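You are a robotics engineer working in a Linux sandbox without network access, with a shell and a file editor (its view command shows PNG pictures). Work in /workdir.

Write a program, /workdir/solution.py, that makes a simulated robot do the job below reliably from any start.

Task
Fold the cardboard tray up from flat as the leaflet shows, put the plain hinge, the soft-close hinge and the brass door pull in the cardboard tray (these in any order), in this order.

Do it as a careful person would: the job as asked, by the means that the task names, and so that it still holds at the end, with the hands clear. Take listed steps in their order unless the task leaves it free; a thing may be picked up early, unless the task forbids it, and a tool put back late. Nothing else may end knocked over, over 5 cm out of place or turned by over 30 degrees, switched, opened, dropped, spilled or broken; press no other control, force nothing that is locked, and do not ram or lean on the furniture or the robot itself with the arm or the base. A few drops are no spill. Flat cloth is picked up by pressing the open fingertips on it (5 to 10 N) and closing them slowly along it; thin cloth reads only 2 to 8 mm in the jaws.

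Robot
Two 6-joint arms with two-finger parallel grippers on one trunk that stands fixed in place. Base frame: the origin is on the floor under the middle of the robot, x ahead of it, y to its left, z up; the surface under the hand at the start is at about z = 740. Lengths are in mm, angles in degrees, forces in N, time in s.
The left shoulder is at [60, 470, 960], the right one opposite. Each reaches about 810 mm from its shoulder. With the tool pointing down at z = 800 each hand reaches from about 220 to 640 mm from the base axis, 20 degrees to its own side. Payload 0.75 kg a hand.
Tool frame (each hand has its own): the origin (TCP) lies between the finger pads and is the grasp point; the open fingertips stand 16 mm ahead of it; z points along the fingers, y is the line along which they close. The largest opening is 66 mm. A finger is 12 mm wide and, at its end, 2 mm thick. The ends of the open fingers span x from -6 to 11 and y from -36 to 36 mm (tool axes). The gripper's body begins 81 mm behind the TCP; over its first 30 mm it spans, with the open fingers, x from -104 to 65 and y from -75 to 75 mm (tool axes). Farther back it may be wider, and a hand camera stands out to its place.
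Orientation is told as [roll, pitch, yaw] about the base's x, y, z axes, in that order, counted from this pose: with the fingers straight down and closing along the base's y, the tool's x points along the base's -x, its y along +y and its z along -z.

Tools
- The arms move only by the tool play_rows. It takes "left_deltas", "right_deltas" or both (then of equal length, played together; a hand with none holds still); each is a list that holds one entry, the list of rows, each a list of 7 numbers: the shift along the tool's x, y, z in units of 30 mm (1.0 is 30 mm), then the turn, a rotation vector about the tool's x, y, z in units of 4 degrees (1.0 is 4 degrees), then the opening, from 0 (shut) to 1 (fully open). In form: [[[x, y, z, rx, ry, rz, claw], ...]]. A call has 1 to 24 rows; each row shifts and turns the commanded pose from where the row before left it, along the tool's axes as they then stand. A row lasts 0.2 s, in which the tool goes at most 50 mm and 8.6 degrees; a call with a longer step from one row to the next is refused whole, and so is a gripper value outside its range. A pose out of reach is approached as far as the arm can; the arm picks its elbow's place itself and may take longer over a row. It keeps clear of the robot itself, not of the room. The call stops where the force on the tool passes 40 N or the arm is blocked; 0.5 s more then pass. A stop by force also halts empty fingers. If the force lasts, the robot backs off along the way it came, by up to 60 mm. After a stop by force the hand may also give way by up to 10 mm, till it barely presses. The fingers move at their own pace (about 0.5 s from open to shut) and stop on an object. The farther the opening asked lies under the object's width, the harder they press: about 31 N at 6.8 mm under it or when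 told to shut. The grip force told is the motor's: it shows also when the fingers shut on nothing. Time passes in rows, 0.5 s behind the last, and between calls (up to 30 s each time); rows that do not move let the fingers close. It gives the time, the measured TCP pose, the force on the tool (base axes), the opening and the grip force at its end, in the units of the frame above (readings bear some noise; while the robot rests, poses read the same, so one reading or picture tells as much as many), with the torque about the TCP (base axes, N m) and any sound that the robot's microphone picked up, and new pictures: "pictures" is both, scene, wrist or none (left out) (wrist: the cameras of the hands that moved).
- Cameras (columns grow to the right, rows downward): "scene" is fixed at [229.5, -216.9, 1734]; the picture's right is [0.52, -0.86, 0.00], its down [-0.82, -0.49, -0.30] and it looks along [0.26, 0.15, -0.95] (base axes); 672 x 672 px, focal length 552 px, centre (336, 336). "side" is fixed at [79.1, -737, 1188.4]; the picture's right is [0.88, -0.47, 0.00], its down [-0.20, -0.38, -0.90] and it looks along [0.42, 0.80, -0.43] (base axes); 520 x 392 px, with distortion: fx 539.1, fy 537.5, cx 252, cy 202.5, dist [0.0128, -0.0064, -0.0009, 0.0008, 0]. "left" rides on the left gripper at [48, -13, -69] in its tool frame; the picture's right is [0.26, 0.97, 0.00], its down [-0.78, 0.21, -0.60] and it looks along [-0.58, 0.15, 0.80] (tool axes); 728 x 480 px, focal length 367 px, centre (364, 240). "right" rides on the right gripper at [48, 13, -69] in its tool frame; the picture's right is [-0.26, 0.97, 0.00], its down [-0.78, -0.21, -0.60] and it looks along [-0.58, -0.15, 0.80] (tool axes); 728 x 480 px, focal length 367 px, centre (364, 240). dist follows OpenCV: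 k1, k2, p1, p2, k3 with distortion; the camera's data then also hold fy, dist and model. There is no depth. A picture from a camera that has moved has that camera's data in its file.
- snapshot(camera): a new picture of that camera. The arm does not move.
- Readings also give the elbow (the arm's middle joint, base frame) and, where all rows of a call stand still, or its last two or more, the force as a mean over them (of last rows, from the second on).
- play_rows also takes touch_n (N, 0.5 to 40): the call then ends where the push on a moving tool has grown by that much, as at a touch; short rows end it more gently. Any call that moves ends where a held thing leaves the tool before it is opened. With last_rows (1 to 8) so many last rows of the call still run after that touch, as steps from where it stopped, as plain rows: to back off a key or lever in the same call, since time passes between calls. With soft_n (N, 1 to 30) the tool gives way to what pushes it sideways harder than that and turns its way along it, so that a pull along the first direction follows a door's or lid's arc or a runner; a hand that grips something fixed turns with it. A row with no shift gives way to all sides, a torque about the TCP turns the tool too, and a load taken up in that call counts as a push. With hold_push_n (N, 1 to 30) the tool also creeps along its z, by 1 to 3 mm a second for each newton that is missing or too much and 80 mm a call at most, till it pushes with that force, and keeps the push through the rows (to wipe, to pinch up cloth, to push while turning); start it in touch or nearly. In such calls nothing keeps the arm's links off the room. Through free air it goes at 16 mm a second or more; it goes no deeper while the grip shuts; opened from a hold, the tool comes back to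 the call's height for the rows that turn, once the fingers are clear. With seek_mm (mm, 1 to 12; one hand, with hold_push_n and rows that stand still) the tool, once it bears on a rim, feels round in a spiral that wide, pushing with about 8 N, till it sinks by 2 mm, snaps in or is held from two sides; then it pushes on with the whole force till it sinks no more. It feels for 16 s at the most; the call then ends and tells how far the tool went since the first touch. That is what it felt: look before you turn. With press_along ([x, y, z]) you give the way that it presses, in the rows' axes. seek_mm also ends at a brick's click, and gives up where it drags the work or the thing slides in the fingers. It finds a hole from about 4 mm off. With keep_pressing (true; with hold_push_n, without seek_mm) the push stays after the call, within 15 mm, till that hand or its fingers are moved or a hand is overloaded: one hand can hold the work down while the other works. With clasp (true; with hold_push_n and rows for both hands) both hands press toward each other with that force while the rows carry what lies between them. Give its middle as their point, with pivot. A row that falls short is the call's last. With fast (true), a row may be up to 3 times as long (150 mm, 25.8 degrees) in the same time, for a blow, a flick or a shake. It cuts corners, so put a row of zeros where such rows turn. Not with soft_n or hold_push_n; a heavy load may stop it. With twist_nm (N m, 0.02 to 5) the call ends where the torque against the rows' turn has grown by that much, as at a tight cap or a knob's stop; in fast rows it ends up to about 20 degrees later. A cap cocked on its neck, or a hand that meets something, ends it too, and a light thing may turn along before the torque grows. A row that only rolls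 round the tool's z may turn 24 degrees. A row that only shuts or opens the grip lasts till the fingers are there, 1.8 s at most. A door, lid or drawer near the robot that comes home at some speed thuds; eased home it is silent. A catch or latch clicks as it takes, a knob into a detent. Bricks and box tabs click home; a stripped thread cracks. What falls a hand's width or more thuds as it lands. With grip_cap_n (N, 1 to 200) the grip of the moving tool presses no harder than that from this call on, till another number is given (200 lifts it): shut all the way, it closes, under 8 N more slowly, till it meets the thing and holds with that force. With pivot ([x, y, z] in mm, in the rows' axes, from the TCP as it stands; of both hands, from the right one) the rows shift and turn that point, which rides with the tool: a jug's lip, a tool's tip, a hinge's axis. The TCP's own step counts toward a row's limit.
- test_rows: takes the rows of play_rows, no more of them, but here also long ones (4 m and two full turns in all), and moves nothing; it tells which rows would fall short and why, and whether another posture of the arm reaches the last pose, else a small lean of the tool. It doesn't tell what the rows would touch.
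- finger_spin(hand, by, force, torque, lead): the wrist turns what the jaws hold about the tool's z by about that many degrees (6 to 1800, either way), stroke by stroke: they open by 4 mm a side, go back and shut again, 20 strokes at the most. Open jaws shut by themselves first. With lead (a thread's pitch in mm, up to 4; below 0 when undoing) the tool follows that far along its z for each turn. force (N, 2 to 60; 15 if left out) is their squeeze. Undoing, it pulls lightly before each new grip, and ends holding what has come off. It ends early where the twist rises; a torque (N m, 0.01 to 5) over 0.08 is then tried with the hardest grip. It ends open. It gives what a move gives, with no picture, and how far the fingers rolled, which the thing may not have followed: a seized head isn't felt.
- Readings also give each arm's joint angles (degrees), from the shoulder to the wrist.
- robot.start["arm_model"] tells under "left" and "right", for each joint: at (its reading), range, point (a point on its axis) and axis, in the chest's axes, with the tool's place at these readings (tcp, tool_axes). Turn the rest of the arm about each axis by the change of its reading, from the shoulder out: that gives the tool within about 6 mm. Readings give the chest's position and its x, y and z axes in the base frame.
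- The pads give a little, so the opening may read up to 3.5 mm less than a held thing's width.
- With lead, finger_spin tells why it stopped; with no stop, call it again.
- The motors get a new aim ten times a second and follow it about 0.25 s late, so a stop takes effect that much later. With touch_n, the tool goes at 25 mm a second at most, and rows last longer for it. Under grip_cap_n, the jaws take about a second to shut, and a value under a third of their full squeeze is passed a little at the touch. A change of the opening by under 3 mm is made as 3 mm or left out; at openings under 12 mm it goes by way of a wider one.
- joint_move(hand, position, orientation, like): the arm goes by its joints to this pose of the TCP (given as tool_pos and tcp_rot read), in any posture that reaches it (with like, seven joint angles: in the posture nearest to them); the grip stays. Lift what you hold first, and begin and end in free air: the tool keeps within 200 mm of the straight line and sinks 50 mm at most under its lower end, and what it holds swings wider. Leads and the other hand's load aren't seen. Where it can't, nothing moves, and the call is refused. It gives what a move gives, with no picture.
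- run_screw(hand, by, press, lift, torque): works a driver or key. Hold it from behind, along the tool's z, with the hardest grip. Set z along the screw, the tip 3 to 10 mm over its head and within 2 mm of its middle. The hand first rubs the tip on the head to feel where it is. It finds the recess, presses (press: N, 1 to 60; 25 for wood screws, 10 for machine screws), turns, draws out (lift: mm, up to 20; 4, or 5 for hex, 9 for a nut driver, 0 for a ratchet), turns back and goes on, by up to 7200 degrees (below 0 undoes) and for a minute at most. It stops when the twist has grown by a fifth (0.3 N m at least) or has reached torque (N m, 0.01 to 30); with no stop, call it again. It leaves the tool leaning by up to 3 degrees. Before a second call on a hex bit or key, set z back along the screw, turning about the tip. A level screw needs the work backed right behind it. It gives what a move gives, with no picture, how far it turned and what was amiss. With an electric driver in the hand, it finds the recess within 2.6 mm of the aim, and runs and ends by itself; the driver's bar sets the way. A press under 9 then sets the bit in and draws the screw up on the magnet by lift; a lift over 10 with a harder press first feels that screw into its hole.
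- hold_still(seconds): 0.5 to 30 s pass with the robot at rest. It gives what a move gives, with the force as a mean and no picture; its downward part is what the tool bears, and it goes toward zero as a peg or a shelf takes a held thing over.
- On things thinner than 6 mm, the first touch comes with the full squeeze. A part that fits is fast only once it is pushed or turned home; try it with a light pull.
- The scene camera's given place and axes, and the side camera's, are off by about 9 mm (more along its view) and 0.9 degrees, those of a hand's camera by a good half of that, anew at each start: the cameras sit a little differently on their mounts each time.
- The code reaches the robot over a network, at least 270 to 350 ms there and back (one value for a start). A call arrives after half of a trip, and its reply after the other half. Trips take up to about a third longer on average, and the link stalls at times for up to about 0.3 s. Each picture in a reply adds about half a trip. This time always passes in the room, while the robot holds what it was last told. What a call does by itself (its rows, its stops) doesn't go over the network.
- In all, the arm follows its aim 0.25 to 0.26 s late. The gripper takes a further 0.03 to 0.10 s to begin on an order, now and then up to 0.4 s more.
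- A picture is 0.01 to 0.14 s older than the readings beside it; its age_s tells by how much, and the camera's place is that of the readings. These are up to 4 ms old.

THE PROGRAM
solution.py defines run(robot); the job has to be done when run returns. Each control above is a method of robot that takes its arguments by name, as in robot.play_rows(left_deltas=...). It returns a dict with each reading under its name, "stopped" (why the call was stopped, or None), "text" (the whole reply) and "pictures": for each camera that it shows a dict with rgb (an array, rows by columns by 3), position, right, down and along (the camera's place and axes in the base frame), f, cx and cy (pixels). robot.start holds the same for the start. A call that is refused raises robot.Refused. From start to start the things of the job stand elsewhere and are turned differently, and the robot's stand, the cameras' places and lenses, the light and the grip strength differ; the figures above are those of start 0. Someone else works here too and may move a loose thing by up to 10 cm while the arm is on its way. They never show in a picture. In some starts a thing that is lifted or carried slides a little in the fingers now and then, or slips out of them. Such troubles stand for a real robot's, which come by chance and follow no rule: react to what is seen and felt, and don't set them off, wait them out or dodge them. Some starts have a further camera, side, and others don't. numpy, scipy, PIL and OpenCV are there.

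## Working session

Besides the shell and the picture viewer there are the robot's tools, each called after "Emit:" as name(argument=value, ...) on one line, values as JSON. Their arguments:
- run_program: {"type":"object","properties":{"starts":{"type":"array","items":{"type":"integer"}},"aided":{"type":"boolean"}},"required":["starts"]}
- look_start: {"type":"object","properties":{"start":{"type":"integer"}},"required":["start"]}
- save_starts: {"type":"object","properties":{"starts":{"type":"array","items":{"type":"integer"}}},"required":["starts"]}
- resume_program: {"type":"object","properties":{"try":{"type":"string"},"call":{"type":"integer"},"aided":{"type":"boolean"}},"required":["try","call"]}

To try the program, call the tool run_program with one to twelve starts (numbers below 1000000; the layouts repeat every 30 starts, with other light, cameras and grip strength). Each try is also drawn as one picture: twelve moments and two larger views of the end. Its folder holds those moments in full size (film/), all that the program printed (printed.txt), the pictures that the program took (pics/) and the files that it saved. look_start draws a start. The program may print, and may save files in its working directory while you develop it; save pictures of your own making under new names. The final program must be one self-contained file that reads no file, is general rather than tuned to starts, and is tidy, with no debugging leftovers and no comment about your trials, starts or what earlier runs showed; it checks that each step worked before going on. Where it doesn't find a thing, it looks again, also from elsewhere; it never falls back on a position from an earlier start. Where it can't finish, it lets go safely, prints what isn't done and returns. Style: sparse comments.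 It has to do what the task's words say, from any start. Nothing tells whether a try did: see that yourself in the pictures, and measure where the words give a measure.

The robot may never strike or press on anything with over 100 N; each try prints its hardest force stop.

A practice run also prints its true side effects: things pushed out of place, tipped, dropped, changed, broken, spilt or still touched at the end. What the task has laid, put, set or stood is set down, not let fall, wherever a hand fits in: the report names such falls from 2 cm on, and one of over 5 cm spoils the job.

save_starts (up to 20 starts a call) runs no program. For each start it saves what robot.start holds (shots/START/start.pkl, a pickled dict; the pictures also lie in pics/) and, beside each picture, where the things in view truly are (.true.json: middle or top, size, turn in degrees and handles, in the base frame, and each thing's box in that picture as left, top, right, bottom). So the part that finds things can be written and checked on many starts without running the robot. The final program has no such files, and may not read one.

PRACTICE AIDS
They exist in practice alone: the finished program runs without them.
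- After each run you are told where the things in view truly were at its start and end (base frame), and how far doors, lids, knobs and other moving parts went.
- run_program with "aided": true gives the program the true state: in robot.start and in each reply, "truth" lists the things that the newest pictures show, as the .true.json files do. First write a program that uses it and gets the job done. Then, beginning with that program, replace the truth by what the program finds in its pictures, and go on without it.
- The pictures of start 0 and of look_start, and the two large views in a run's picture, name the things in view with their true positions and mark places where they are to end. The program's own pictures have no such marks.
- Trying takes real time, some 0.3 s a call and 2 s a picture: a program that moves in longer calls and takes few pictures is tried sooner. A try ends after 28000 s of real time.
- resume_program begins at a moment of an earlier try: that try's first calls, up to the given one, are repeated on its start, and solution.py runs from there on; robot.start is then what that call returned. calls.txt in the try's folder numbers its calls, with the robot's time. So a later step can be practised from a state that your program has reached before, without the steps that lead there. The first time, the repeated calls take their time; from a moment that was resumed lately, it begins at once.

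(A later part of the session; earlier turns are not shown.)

Emit:
resume_program(try="runs/035_start18", call=181, aided=true)

```text
start 18: the program crashed; ended at 377 s after 4 calls; force stops 0; side effects: fittings is still touched; fittings left side is still touched; fittings left inner is still touched; picture: runs/038_start18/film.png
truly, at the start (base frame, mm): cardboard tray middle [444.0, -6.0, 741.0], turned -80.0 degrees; plain hinge middle [343.0, -306.0, 750.0], turned -1.0 degrees; cardboard tray inside top [448.0, -5.0, 742.0], turned -80.0 degrees; soft-close hinge middle [554.0, -272.0, 754.0], turned -169.0 degrees; brass door pull middle [368.0, 429.0, 754.0], turned -5.0 degrees; cardboard tray right front ear middle [374.0, -156.0, 741.0], turned to 0.0 degrees (shut 90.0, open 0.0); cardboard tray right outer wall middle [467.0, -136.0, 741.0], turned to 0.0 degrees (shut 90.0, open 0.0); cardboard tray right wall top middle [472.0, -164.0, 741.0], turned to 0.0 degrees (shut 90.0, open 0.0); cardboard tray left front ear middle [326.0, 110.0, 741.0], turned to 0.0 degrees (shut 90.0, open 0.0); cardboard tray right inner wall middle [477.0, -191.0, 741.0], turned to 0.0 degrees (shut 90.0, open 0.0); cardboard tray left outer wall middle [421.0, 124.0, 741.0], turned to 0.0 degrees (shut 90.0, open 0.0); cardboard tray left wall top middle [416.0, 152.0, 741.0], turned to 0.0 degrees (shut 90.0, open 0.0); cardboard tray front wall middle [349.0, -23.0, 741.0], turned to 0.0 degrees (shut 90.0, open 0.0); cardboard tray left inner wall middle [411.0, 179.0, 741.0], turned to 0.0 degrees (shut 90.0, open 0.0); cardboard tray right back ear middle [562.0, -122.0, 741.0], turned to 0.0 degrees (shut 90.0, open 0.0); cardboard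 tray left back ear middle [515.0, 144.0, 741.0], turned to 0.0 degrees (shut 90.0, open 0.0)
truly, at the end (base frame, mm): cardboard tray middle [404.0, 7.0, 741.0], turned -101.0 degrees; plain hinge middle [343.0, -306.0, 750.0], turned -1.0 degrees; cardboard tray inside top [408.0, 6.0, 742.0], turned -101.0 degrees; soft-close hinge middle [554.0, -272.0, 754.0], turned -169.0 degrees; brass door pull middle [368.0, 429.0, 754.0], turned -5.0 degrees; cardboard tray left wall top middle [424.0, 108.0, 794.0], turned to 53.6 degrees (shut 90.0, open 0.0); cardboard tray left inner wall middle [424.0, 107.0, 770.0], turned to 125.8 degrees (shut 90.0, open 0.0); cardboard tray left back ear middle [465.0, 101.0, 768.0], turned to 90.0 degrees (shut 90.0, open 0.0); cardboard tray left front ear middle [384.0, 116.0, 768.0], turned to 90.0 degrees (shut 90.0, open 0.0); cardboard tray right outer wall middle [379.0, -123.0, 741.0], turned to 0.6 degrees (shut 90.0, open 0.0); cardboard tray back wall middle [477.0, -7.0, 767.0], turned to 84.6 degrees (shut 90.0, open 0.0); cardboard tray right wall top middle [374.0, -150.0, 742.0], turned to -0.0 degrees (shut 90.0, open 0.0); cardboard tray front wall middle [333.0, 21.0, 767.0], turned to 85.8 degrees (shut 90.0, open 0.0); cardboard tray right back ear middle [450.0, -140.0, 765.0], turned to 0.3 degrees (shut 90.0, open 0.0); cardboard tray right front ear middle [307.0, -112.0, 765.0], turned to -0.1 degrees (shut 90.0, open 0.0); cardboard tray right inner wall middle [369.0, -178.0, 742.0], turned to 0.4 degrees (shut 90.0, open 0.0)
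truly, parts that move: cardboard tray right front ear turns from 90 (shut) to 0 (open) degrees: 0 at the start, -0.1 to 0 on the way, -0.1 at the end; cardboard tray right outer wall turns from 90 (shut) to 0 (open) degrees: 0 at the start, 0 to 0.7 on the way, 0.6 at the end; cardboard tray right wall top turns from 90 (shut) to 0 (open) degrees: 0 at the start, 0 to 0 on the way, -0 at the end; cardboard tray left front ear turns from 90 (shut) to 0 (open) degrees: 0 at the start, 0 to 93.1 on the way, 90 at the end; cardboard tray right inner wall turns from 90 (shut) to 0 (open) degrees: 0 at the start, 0 to 0.4 on the way, 0.4 at the end; cardboard tray left outer wall turns from 90 (shut) to 0 (open) degrees: 0 at the start, 0 to 90.7 on the way, 90.5 at the end; cardboard tray left wall top turns from 90 (shut) to 0 (open) degrees: 0 at the start, -0.9 to 53.6 on the way, 53.6 at the end; cardboard tray front wall turns from 90 (shut) to 0 (open) degrees: 0 at the start, 0 to 85.8 on the way, 85.8 at the end
STOP stopped in row 3 (left hand): the held thing left the tool; the commanded pose is now the 
Traceback (most recent call last):
  File "solution.py", line 7, in run
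    b.tuck(e); b.unpress(o); b.move(); b.mark('down')
    ~~~~~~^^^
  File "/workdir/dev/fold2.py", line 171, in tuck
    s.move(); s.rep('down',a,at,a.h)
    ~~~~~~^^
  File "/workdir/dev/fold1.py", line 12, in move
    if not s.go(**kw): raise Halt('stopped')
                       ^^^^^^^^^^^^^^^^^^^^^
lib1.Halt: stopped
```

```bash
cd /workdir; ls; ls dev runs | head -100; wc -l dev/*.py; cat solution.py
```

```text
dev
pics
runs
shots
solution.py
start0
dev:
__pycache__
a.png
b.png
cal1.py
cal2.py
f1.py
f2.py
fake.py
fing.py
fold1.py
fold2.py
fric.py
fric2.py
fric3.py
fric4.py
fric5.py
fric6.py
geom.py
kin.py
lib0.py
lib1.py
m0.png
m1.png
m2.png
mont.py
stiff.py
t1.py
t2.py
t3.py
t4.py
truth.py
view.py

runs:
003_start18
004_start18
005_start1
005_start18
005_start8
006_start18
007_start18
008_start18
009_start18
010_start18
011_start18
012_start18
013_start18
014_start18
015_start1
015_start8
016_start1
017_start18
018_start18
019_start18
020_start18
021_start18
022_start18
023_start18
024_start18
025_start18
026_start18
027_start18
028_start18
029_start18
030_start18
031_start18
032_start18
033_start18
034_start18
035_start18
036_start18
037_start18
038_start18
   70 dev/cal1.py
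   27 dev/cal2.py
    7 dev/f1.py
   20 dev/f2.py
   39 dev/fake.py
   49 dev/fing.py
  153 dev/fold1.py
  171 dev/fold2.py
   22 dev/fric.py
   19 dev/fric2.py
   25 dev/fric3.py
   19 dev/fric4.py
   21 dev/fric5.py
   20 dev/fric6.py
   15 dev/geom.py
   49 dev/kin.py
   84 dev/lib0.py
  100 dev/lib1.py
   14 dev/mont.py
   13 dev/stiff.py
   20 dev/t1.py
   15 dev/t2.py
    9 dev/t3.py
    7 dev/t4.py
   15 dev/truth.py
   20 dev/view.py
 1023 total
import sys,os; sys.path.insert(0,'/workdir/dev')
from fold2 import *
def run(robot):
    b=Fold2(robot); b.resume('035','reared'); b.locate(); e=1
    a=b.arm(e); o=b.arm(-e)
    b.ang=lambda f=b.ang:' '.join(w for w in f().split() if w[:3] in('low','lwt','liw','lfe','lbe'))
    b.tuck(e); b.unpress(o); b.move(); b.mark('down')
    P=a.planned(tip())[0]
    for cap in (8,14,20,200):
        a.to(P,at=tip(),gap=0,n=6); b.go(grip_cap_n=cap); b.rep(f'cap {cap}',a,tip(),a.h); print(b.last[a.h+'_finger_force'])
        for d in (10,20,30,38):
            a.to(P-UP*d,at=tip(),gap=0,step=3); ok=b.go(learn=False); b.rep(f'  {d}',a,tip(),a.h)
            if not ok or a.point(tip())[2]<P[2]-7: break
        a.to(a.point(tip()),at=tip(),gap=0,n=3); b.go(learn=False); a.to(a.point(tip()),at=tip(),gap=10,n=3); b.go(learn=False); b.rep('ease',a,tip(),a.h)
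        a.to(P,at=tip(),gap=10,n=2); b.go()
    a.to(P,at=tip(),gap=30,n=3); a.by(UP*70); b.go(grip_cap_n=200); b.rep('free',a,tip(),a.h)
```

```bash
cd /workdir; cat dev/lib1.py; cat dev/fold1.py
```

```text
import numpy as np, pickle
from kin import *
np.set_printoptions(precision=1,suppress=True,linewidth=200)
SIDES=('left','right'); OTHER={'left':'right','right':'left'}
UP=np.array([0,0,1.]); TABLE=740.
KP=np.array([43,265,227,12,60,10.4])
DEAD=np.array([0.13,0.66,0.45,0.17,0.24,0.2])
OFFS={1:{'left':[1.54,.12,.04,-3.68,-1.23,-.55],'right':[-.15,-.72,.83,1.66,-1.58,1.09]},
 18:{'left':[.92,-.22,.24,-1.37,-1.15,1.47],'right':[-.08,-.14,-.03,.65,-.16,.73]},
 8:{'left':[-.05,-.6,.73,1.12,-1.51,-.47],'right':[.29,-.15,.03,-.18,-.27,.46]}}
def unit(v): v=np.array(v,float); return v/max(np.linalg.norm(v),1e-9)
def sind(a): return np.sin(np.radians(a))
def cosd(a): return np.cos(np.radians(a))
def tand(a): return np.tan(np.radians(a))
def tool(z,y,x):
    """z along the fingers, closing along +-y, camera on the side of x"""
    z=unit(z); y=unit(y-z*(z@y))
    if np.cross(y,z)@x<0: y=-y
    return np.column_stack([np.cross(y,z),y,z])
def tip(side=0,gap=66): return np.array([3.8,side*gap/2,16.4])
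class Halt(Exception): pass
class Arm:
    def __init__(s,h,rep):
        s.h=h; s.offset=np.zeros(6); s.bias=np.array([0,-.2,0,0,0,0.]); s.sense=np.zeros(6)
        s.update(rep); s.cmd=s.read; s.goal=s.qr.copy(); s.gap=min(66,rep[h+'_finger_gap']); s.way=[]; s.force=np.zeros(3)
    def update(s,rep):
        s.read=(np.array(rep[s.h+'_tool_pos'],float),from_rpy(rep[s.h+'_tcp_rot']))
        q=np.array(rep[s.h+'_joint angles'])[[0,1,3,4,5,6]]; s.qr=ik(s.h,*s.read,q); s.F=np.array(rep[s.h+'_ft_force']); s.width=rep[s.h+'_finger_gap']
    def pose(s): return fk(s.h,s.qr+s.offset)
    def point(s,at): p,R=s.pose(); return p+R@at
    def planned(s,at=np.zeros(3)):
        p,R=fk(s.h,s.goal+s.offset); return p+R@at,R
    def solve(s,p,R,at,near=None):
        q=ik(s.h,p-R@at,R,None if near is None else near+s.offset)
        if margin(q)<0.3: raise Halt(f'{s.h} cannot reach {p} {q}')
        return q-s.offset
    def add(s,q,gap=None,force=(0,0,0),at=np.zeros(3),press=False):
        s.force=np.array(force,float); J=jac(s.h,q); R=fk(s.h,q)[1]
        load=np.degrees((J[:3].T@s.force+J[3:].T@np.cross(R@at,s.force))/1000/KP)
        s.sense=np.clip(s.sense+(q-s.goal)/.15,-1,1)
        if press: s.sense=s.sense*0
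        if gap is not None: s.gap=gap
        s.goal=q; c=q+DEAD*s.sense+s.bias+load
        if margin(c)<0.1: raise Halt(f'{s.h} at limit {c}')
        s.way.append((*fk(s.h,c),s.gap/66)); return s
    def to(s,p,R=None,at=np.zeros(3),gap=None,force=(0,0,0),step=30,n=1,press=False):
        p0,R0=s.planned(at); R=R0 if R is None else R; w=logr(R0.T@R); f0=s.force; force=np.array(force,float)
        n=int(np.ceil(max(n,np.linalg.norm(p-p0)/step,np.linalg.norm(w)/6,np.linalg.norm(force-f0)/3)))
        for k in np.arange(1,n+1)/n: s.add(s.solve(p0+(p-p0)*k,R0@rv(w*k),at,s.goal),gap,f0+(force-f0)*k,at,press)
        return s
    def by(s,d,**kw): return s.to(s.planned()[0]+d,**kw)
    def swing(s,p,R,at=np.zeros(3),gap=None):
        q0=s.goal; q1=s.solve(p,R,at)
        for n in range(1,200):
            w=[fk(s.h,q0+(q1-q0)*k/n) for k in range(n+1)]
            if all(np.linalg.norm(a[0]-c[0])<32 and np.linalg.norm(logr(a[1].T@c[1]))<7 for a,c in zip(w,w[1:])): break
        for k in range(1,n+1): s.add(q0+(q1-q0)*k/n,gap)
        return s
    def rows(s):
        p,R=s.cmd; out=[]
        for q,Q,g in s.way:
            d,w=R.T@(q-p),logr(R.T@Q); n=int(np.ceil(max(1e-6,np.linalg.norm(d)/48,np.linalg.norm(w)/8.3)))
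            for k in range(n): out.append([*(rv(w*k/n).T@d/n/30),*(w/n/4),g])
            p,R=q,Q
        s.cmd=p,R; s.way=[]
        return [[float(x) for x in r] for r in out]
class Rig:
    def __init__(s,robot):
        s.r=robot; s.last=robot.start; s.n=0; s.arms={h:Arm(h,robot.start) for h in SIDES}; s.T={}; s.note(robot.start); s.log=[]
        s.left,s.right=s.arms['left'],s.arms['right']
    def note(s,rep): s.T.update({t['name']:t for t in rep.get('truth',[])})
    def go(s,learn=True,**kw):
        rows={h:a.rows() for h,a in s.arms.items() if a.way}; n=max(map(len,rows.values()))
        for r in rows.values(): r+=[[0,0,0,0,0,0,r[-1][6]]]*(n-len(r))
        for i in range(0,n,24):
            k=dict(kw)
            if i+24<n: k.pop('pictures',None)
            s.last=s.r.play_rows(**{h+'_deltas':[r[i:i+24]] for h,r in rows.items()},**k); s.n+=1; s.note(s.last)
            for a in s.arms.values(): a.update(s.last)
            s.log.append({h:dict(cmd=a.cmd,qr=a.qr,F=a.F,T=s.last[h+'_ft_torque'],sense=a.sense.copy(),force=a.force,goal=a.goal) for h,a in s.arms.items()})
            for l in s.last['text'].split('\n'):
                if any(w in l for w in ('reach','sound','heard','short','click')): print('  >',l[:200])
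            if s.last['stopped']:
                print('STOP',s.last['stopped'][:90])
                for a in s.arms.values(): a.cmd=a.read; a.goal=a.qr.copy(); a.force=np.zeros(3); a.sense*=0
                return False
        for h in rows:
            a=s.arms[h]
            if learn and not a.force.any(): a.bias+=np.clip(a.goal-a.qr,-1,1)*np.abs(a.sense)*0.7
        return True
    def snap(s,c):
        r=s.r.snapshot(camera=c); s.note(r); s.n+=1; return r['pictures'][c]
    def ang(s):
        T=s.T; t=T.get('cardboard tray',{})
        return f"tray {t.get('centre')} {t.get('yaw')} "+' '.join(''.join(w[0] for w in n.split()[2:])+f"={t['now']:.1f}" for n,t in sorted(T.items()) if 'now' in t and n.startswith('cardboard') and abs(t['now'])>0.25)
    def frame(s):
        t=s.T['cardboard tray']; return np.array([t['centre'][0],t['centre'][1],TABLE]),Rz((t['yaw']%180)-90)
    def save(s): pickle.dump(s.arms,open('arms.pkl','wb')); pickle.dump(s.log,open('log.pkl','wb'))
    def load(s,run):
        import glob; s.arms=pickle.load(open(glob.glob(f'/workdir/runs/{run}*')[0]+'/arms.pkl','rb')); s.left,s.right=s.arms['left'],s.arms['right']
from lib1 import *
HOME=(np.array([402,0,TABLE]),-12)
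HX,HY,WALL,CARD=70.9,105.8,52.6,1.7
class Fold(Rig):
    verbose=True
    def W(s,x,y,z): return s.c+s.F@[x,y,z]
    def L(s,p): return s.F.T@(p-s.c)
    def arm(s,e): return s.left if e>0 else s.right
    def locate(s,cam='scene'):
        s.snap(cam); s.c,s.F=s.frame(); s.X,s.Y=s.F[:,0],s.F[:,1]
    def move(s,**kw):
        if not s.go(**kw): raise Halt('stopped')
    def rep(s,tag,a,at,cam=None):
        if cam: s.snap(cam)
        print(f'{tag:9s}',s.L(a.point(at)),s.L(a.planned(at)[0]),s.F.T@a.F,a.width,s.ang()[5:] if cam else '')
    def rise(s,a,z=150):
        p=a.planned()[0]; a.to(np.array([p[0],p[1],max(p[2],TABLE+z)]))
    def park(s,*arms):
        for a in arms: a.by([0,-SGN[a.h]*40,max(0,TABLE+110-a.planned()[0][2])]) if a.planned()[0][2]>TABLE+75 else s.rise(a,90)
        s.move()
        for a in arms:
            e=-SGN[a.h]; a.swing(np.array([340,e*260,TABLE+200]),tool(-UP,np.array([1,.5*e,0]),np.array([0,e,0])),gap=66)
        s.move()
    def stance(s,e,x,y,lean=30):
        a=s.arm(e); R=tool(-UP-e*s.Y*tand(lean),s.Y,-s.X)
        a.swing(s.W(x,e*y,120),R,tip(),gap=0); a.to(s.W(x,e*y,12),at=tip()); return a
    def press(s,a,f):
        p=a.planned(tip())[0]; p[2]=TABLE+CARD+1; a.to(p,at=tip(),force=-UP*f,press=True)
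    def hold(s,e,x,y,lean=30):
        a=s.stance(e,x,y,lean); s.move(); s.press(a,14); s.move(); return a
    def unpress(s,a): a.to(a.planned(tip())[0]+UP*10,at=tip(),n=4)
    def drag(s):
        arms=[s.stance(e,0,130,25) for e in (1,-1)]; s.move()
        for a in arms: s.press(a,7)
        s.move()
        spots=[s.L(a.point(tip())) for a in arms]; c0,y0=s.c,np.degrees(np.arctan2(s.X[1],s.X[0])); R0=[a.planned()[1] for a in arms]
        for k in range(2):
            n=int(max(np.linalg.norm(HOME[0]-c0)+2.3*abs(HOME[1]-y0),1)/8)+1
            for t in np.arange(1,n+1)/n:
                for a,q,R in zip(arms,spots,R0):
                    f=lambda t:c0+(HOME[0]-c0)*t+Rz(y0+(HOME[1]-y0)*t)@[q[0],q[1],CARD+1]
                    d=unit(f(t+.01)-f(t)); a.add(a.solve(f(t),Rz((HOME[1]-y0)*t)@R,tip(),a.goal),None,-UP*7+d*2.2,tip())
            s.move()
            for a in arms: s.rep('drag',a,tip())
            break
        for a in arms: a.to(a.point(tip()),at=tip(),force=-UP*4,press=True); s.unpress(a)
        s.move(); s.park(*arms)
    def squeeze(s,side,e,tilt=2.5,down=23,cap=13):
        a=s.arm(e); n=s.X*side; y=e*80
        R=tool(-UP-n*tand(tilt),s.X,s.Y*e); sd=np.sign(R[:,1]@n); inner=tip(-sd); P=s.W(side*61.5,y,CARD)
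        def rep(tag,cam=None):
            if cam: s.snap(cam)
            print(tag,s.L(a.point(tip(-sd,a.width))),s.L(a.point(tip(sd,a.width))),s.F.T@a.F,s.F.T@s.last[a.h+'_ft_torque']*10,a.width,s.last[a.h+'_finger_force'],s.ang()[5:] if cam else '')
        a.swing(P+UP*75,R,inner,gap=66); a.to(P+UP*25,at=inner); s.move()
        a.to(P+UP*6,at=inner,step=8); s.move(); rep('above')
        a.to(P+UP*.5,at=inner,step=3); s.move(learn=False); rep('touch')
        a.to(P,at=inner,force=-UP*down,press=True); s.move(); rep('press')
        a.to(P,at=inner,force=-UP*down,press=True,gap=40,n=6); s.move(grip_cap_n=cap); rep('shut',a.h)
        at=tip(-sd,a.width); P=a.planned(at)[0]; axis=np.cross(n,UP); held=0
        for t in (16,24,32):
            a.to(P,rv(axis*t)@R,at=at,force=-UP*down,n=5,press=True); s.move(); rep(f'turn {t}',a.h)
            if a.width<52: break
            held=t
        a.to(P,at=at,force=-UP*6,press=True); a.to(P,at=at,gap=66,n=2); a.by(UP*50); s.move(grip_cap_n=200); rep('free',a.h)
        return held
    def wall(s,side,e,peak=145,wait=8):
        a=s.arm(e); n=s.X*side; y=e*65; lean=20
        R=tool(-UP-n*tand(lean)-e*s.Y*tand(20 if side>0 else 5),s.X,s.Y*e); at=tip(np.sign(R[:,1]@n))
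        pt=lambda u,z:s.W(side*(HX+u),y,z)
        a.swing(pt(60,70),R,at,gap=66); s.move()
        o=s.hold(-e,-side*20,70)
        a.to(pt(60,10),at=at); s.move()
        a.to(pt(60,.5),at=at,step=4,force=-UP*2); s.move(); s.rep('land',a,at)
        a.to(pt(50,.5),at=at,step=4,force=-UP*2-n*1.5); s.move(); s.rep('under',a,at,a.h)
        def arc(t):
            k=np.interp(t,[5,20,60],[4,6,12]); f=lean+5
            if t<90-f: u,z=WALL*cosd(t)-k*sind(f),WALL*sind(t)-k*cosd(f)
            else: u,z=(WALL-k)*cosd(t),(WALL-k)*sind(t)
            out=n*sind(t)-UP*cosd(t)
            return pt(u,z+.85)+out*.85,-out*1.8-(n*cosd(t)+UP*sind(t))*np.interp(t,[20,50],[1.5,0])
        for t in np.linspace(10,peak,22):
            p,f=arc(t); a.add(a.solve(p,R,at,a.goal),None,f,at)
            if s.verbose and t<12 or abs(t-42)<1: s.move(); s.rep(f'arc {t:.0f}',a,at,a.h)
        s.move(); s.rep('peak',a,at,a.h)
        s.r.hold_still(seconds=wait); s.n+=1; s.rep('held',a,at,a.h)
        for t in np.linspace(peak,70,6): a.to(arc(t)[0],at=at)
        a.by(UP*60); s.unpress(o); s.move(); s.rep('free',a,at,a.h); s.park(a,o)
    def ear(s,side,e,gap=11):
        a=s.arm(e); n=s.X*side; m=s.Y*e
        R=tool(-UP-m*tand(15),s.X,m); sd=np.sign(R[:,1]@n); z=27
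        def put(u,v,out,f=(0,0,0)):
            g=float(np.clip(out-u,0,66)); a.to(s.W(side*(HX+u),e*(103.4+v),z),R,tip(-sd,g),gap=g,force=f,step=12) if g==a.gap else a.add(a.solve(s.W(side*(HX+u),e*(103.4+v),z),R,tip(-sd,g),a.goal),g,f,tip(-sd,g))
        a.swing(s.W(side*(HX+42),e*(103.4+32),85),R,tip(),gap=0); a.to(s.W(side*(HX+42),e*(103.4+32),z),at=tip()); s.move()
        for u,v,out in [(32,32,32),(22,32,30),(12,32,28),(2,32,26),(-8,30,24),(-17,25,22),(-24,17,20),(-29,8,20),(-30,-2,18),(-28,-11,16),(-24,-19,12),(-18,-25,8),(-13,-28,4),(2.5-gap,-28,2.5)]:
            put(u,v,out)
            if (u,v) in ((2,32),(-29,8),(-24,-19)): s.move(); s.rep(f'ear {u}',a,tip(-sd,a.gap),a.h)
        put(2.5-gap,-28,2.5); s.move(); s.rep('pinch',a,tip(-sd,a.gap),a.h)
        for u,v,out in [(-14,-26,8),(-24,-19,14),(-30,-5,18),(-30,8,18),(-30,22,18)]: put(u,v,out)
        a.by(UP*58); s.move(); s.rep('free',a,tip(-sd,a.gap),a.h)
    def mark(s,name):
        pickle.dump((s.arms,s.n),open(name+'.pkl','wb')); print(f'== {name}: call {s.n}')
    def resume(s,run,name):
        import glob; s.arms,s.n=pickle.load(open(glob.glob(f'/workdir/runs/{run}*')[0]+f'/{name}.pkl','rb')); s.left,s.right=s.arms['left'],s.arms['right']
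    def nudge(s,a,o,x,e,length,lean=25,push=4):
        """Parks a's lower finger beyond an edge, lets o shove the card into it and lifts the edge."""
        m=s.Y*e; R=tool(-UP-m*tand(lean),s.Y,-s.X); at=tip(np.sign(R[:,1]@m)); z=2*sind(lean)
        a.swing(s.W(x,e*(length+6),50),R,at,gap=66); a.to(s.W(x,e*(length+6),8),at=at); s.move()
        a.to(s.W(x,e*(length+6),z),at=at,step=3); s.move(learn=False)
        a.to(a.planned(at)[0],at=at,force=-UP*4,press=True); s.move(); s.rep('park',a,at)
        h=o.point(tip()); p=a.point(at); a.to(p,at=at,force=-UP*4-m*push,press=True,n=4)
        o.to(h+m*(s.L(p)[1]*e-length+1),at=tip(),force=-UP*14+m*(5+push),n=5); s.move(); s.rep('shove',o,tip(),a.h); s.rep('   ',a,at)
        s.c=s.c+m*(s.L(a.point(at))[1]*e-length)
        o.to(o.point(tip()),at=tip(),force=-UP*14+m*push*.5,press=True)
        return R,at
    def ramp(s,side,e):
        a=s.arm(e); m=s.Y*e; n=s.X*side; o=s.hold(-e,0,20)
        R,at=s.nudge(a,o,side*95,e,170.3)
        P=lambda x,v,z:s.W(side*x,e*(103.4+v),z); T=lambda lean:tool(-UP-m*tand(lean),s.Y,-s.X)
        for x,v,z,lean,f in [(95,67,4,25,4),(95,66,9,25,4),(95,63,15,28,3),(97,56,20,35,2),(102,44,18,45,1.5),(108,28,13,52,1),(110,14,8,55,1),(110,4,6,55,1.5),(110,-3,6,55,2)]:
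            a.to(P(x,v,z),T(lean),at,force=-m*f,step=4); s.move(); s.rep(f'v {v}',a,at,a.h)
        for t in (15,25,35,45,55,65):
            a.to(P(HX+39*cosd(t)+5*sind(t),-3,39*sind(t)+1),at=at,force=-m*2+1.8*(UP*cosd(t)-n*sind(t)),step=4); s.move(); s.rep(f't {t}',a,at,a.h)
        a.to(P(125,15,15),at=at,step=8); a.to(P(135,30,30),at=at); s.move(); s.rep('free',a,at,a.h)
        return a,o
    def peel(s,a,o,x,e,length,radius,top,lean=12,push=4.5):
        """Parks a's lower finger beyond a flap's end, lets o shove the card into it and bends the flap up."""
        m=s.Y*e; R=tool(-UP-m*tand(lean),s.Y,-s.X); at=tip(np.sign(R[:,1]@m)); E=s.W(x,e*length,0)
        a.swing(E+m*6+UP*60,R,at,gap=66); a.to(E+m*6+UP*7,at=at); s.move()
        a.to(E+m*6+UP*.4,at=at,step=3); s.move(learn=False)
        a.to(a.planned(at)[0],at=at,force=-UP*5,press=True); s.move()
        h=o.point(tip()); p=a.point(at); a.to(p,at=at,force=-UP*5-m*push,press=True,n=5)
        o.to(h+m*((p-E)@m+1),at=tip(),force=-UP*14+m*(4+push),n=5); s.move(); s.rep('shove',a,at,a.h)
        p=a.point(at); s.c=s.c+m*((p-E)@m)
        o.to(o.point(tip()),at=tip(),force=-UP*14+m*push*.8,press=True); a.to(p,at=at,force=-UP-m*push,press=True,n=2)
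        t=0
        while t<top:
            t+=np.degrees(np.interp(t,[0,8,20],[.5,.8,2])/radius); d=m*cosd(t)+UP*sind(t)
            a.add(a.solve(p+(d-m)*radius,R,at,a.goal),None,-d*push*np.interp(t,[20,top],[1,.7]),at)
            if s.verbose and len(a.way)==14: s.move(); s.rep(f'peel {t:.0f}',a,at,a.h)
        if a.way: s.move()
        s.rep('top',a,at,a.h)
        o.to(o.point(tip()),at=tip(),force=-UP*14,press=True); q=a.point(at); a.to(q+UP*4,at=at,n=3); a.to(E+m*15+UP*(q[2]-TABLE+8),at=at); s.move(); s.rep('free',a,at,a.h)
    def ramp(s,side,e,lean=45):
        a=s.arm(e); m=s.Y*e; n=s.X*side; o=s.hold(-e,0,20)
        s.peel(a,o,side*95,e,170.3,67,38)
        R=tool(-UP-m*tand(lean),s.Y,-s.X); at=tip(np.sign(R[:,1]@m)); P=lambda x,v,z:s.W(side*x,e*(103.4+v),z)
        a.to(P(98,82,30),R,at); a.to(P(98,80,5),at=at,step=10); s.move(); s.rep('low',a,at)
        for x,v,z,f in [(98,55,5,0),(106,25,4.5,.5),(109,4,4,1.5)]:
            a.to(P(x,v,z),at=at,force=-m*f,step=6); s.move(); s.rep(f'v {v}',a,at,a.h)
        for t in (15,25,35,45,55):
            a.to(P(HX+38*cosd(t)+5*sind(t),3,38*sind(t)+1),at=at,force=-m*2+1.4*(UP*cosd(t)-n*sind(t)),step=3); s.move(); s.rep(f't {t}',a,at,a.h)
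        a.to(P(120,10,14),at=at,step=8); a.to(P(150,30,25),at=at); a.by(UP*50); s.move(); s.rep('free',a,at,a.h)
        return a,o
```

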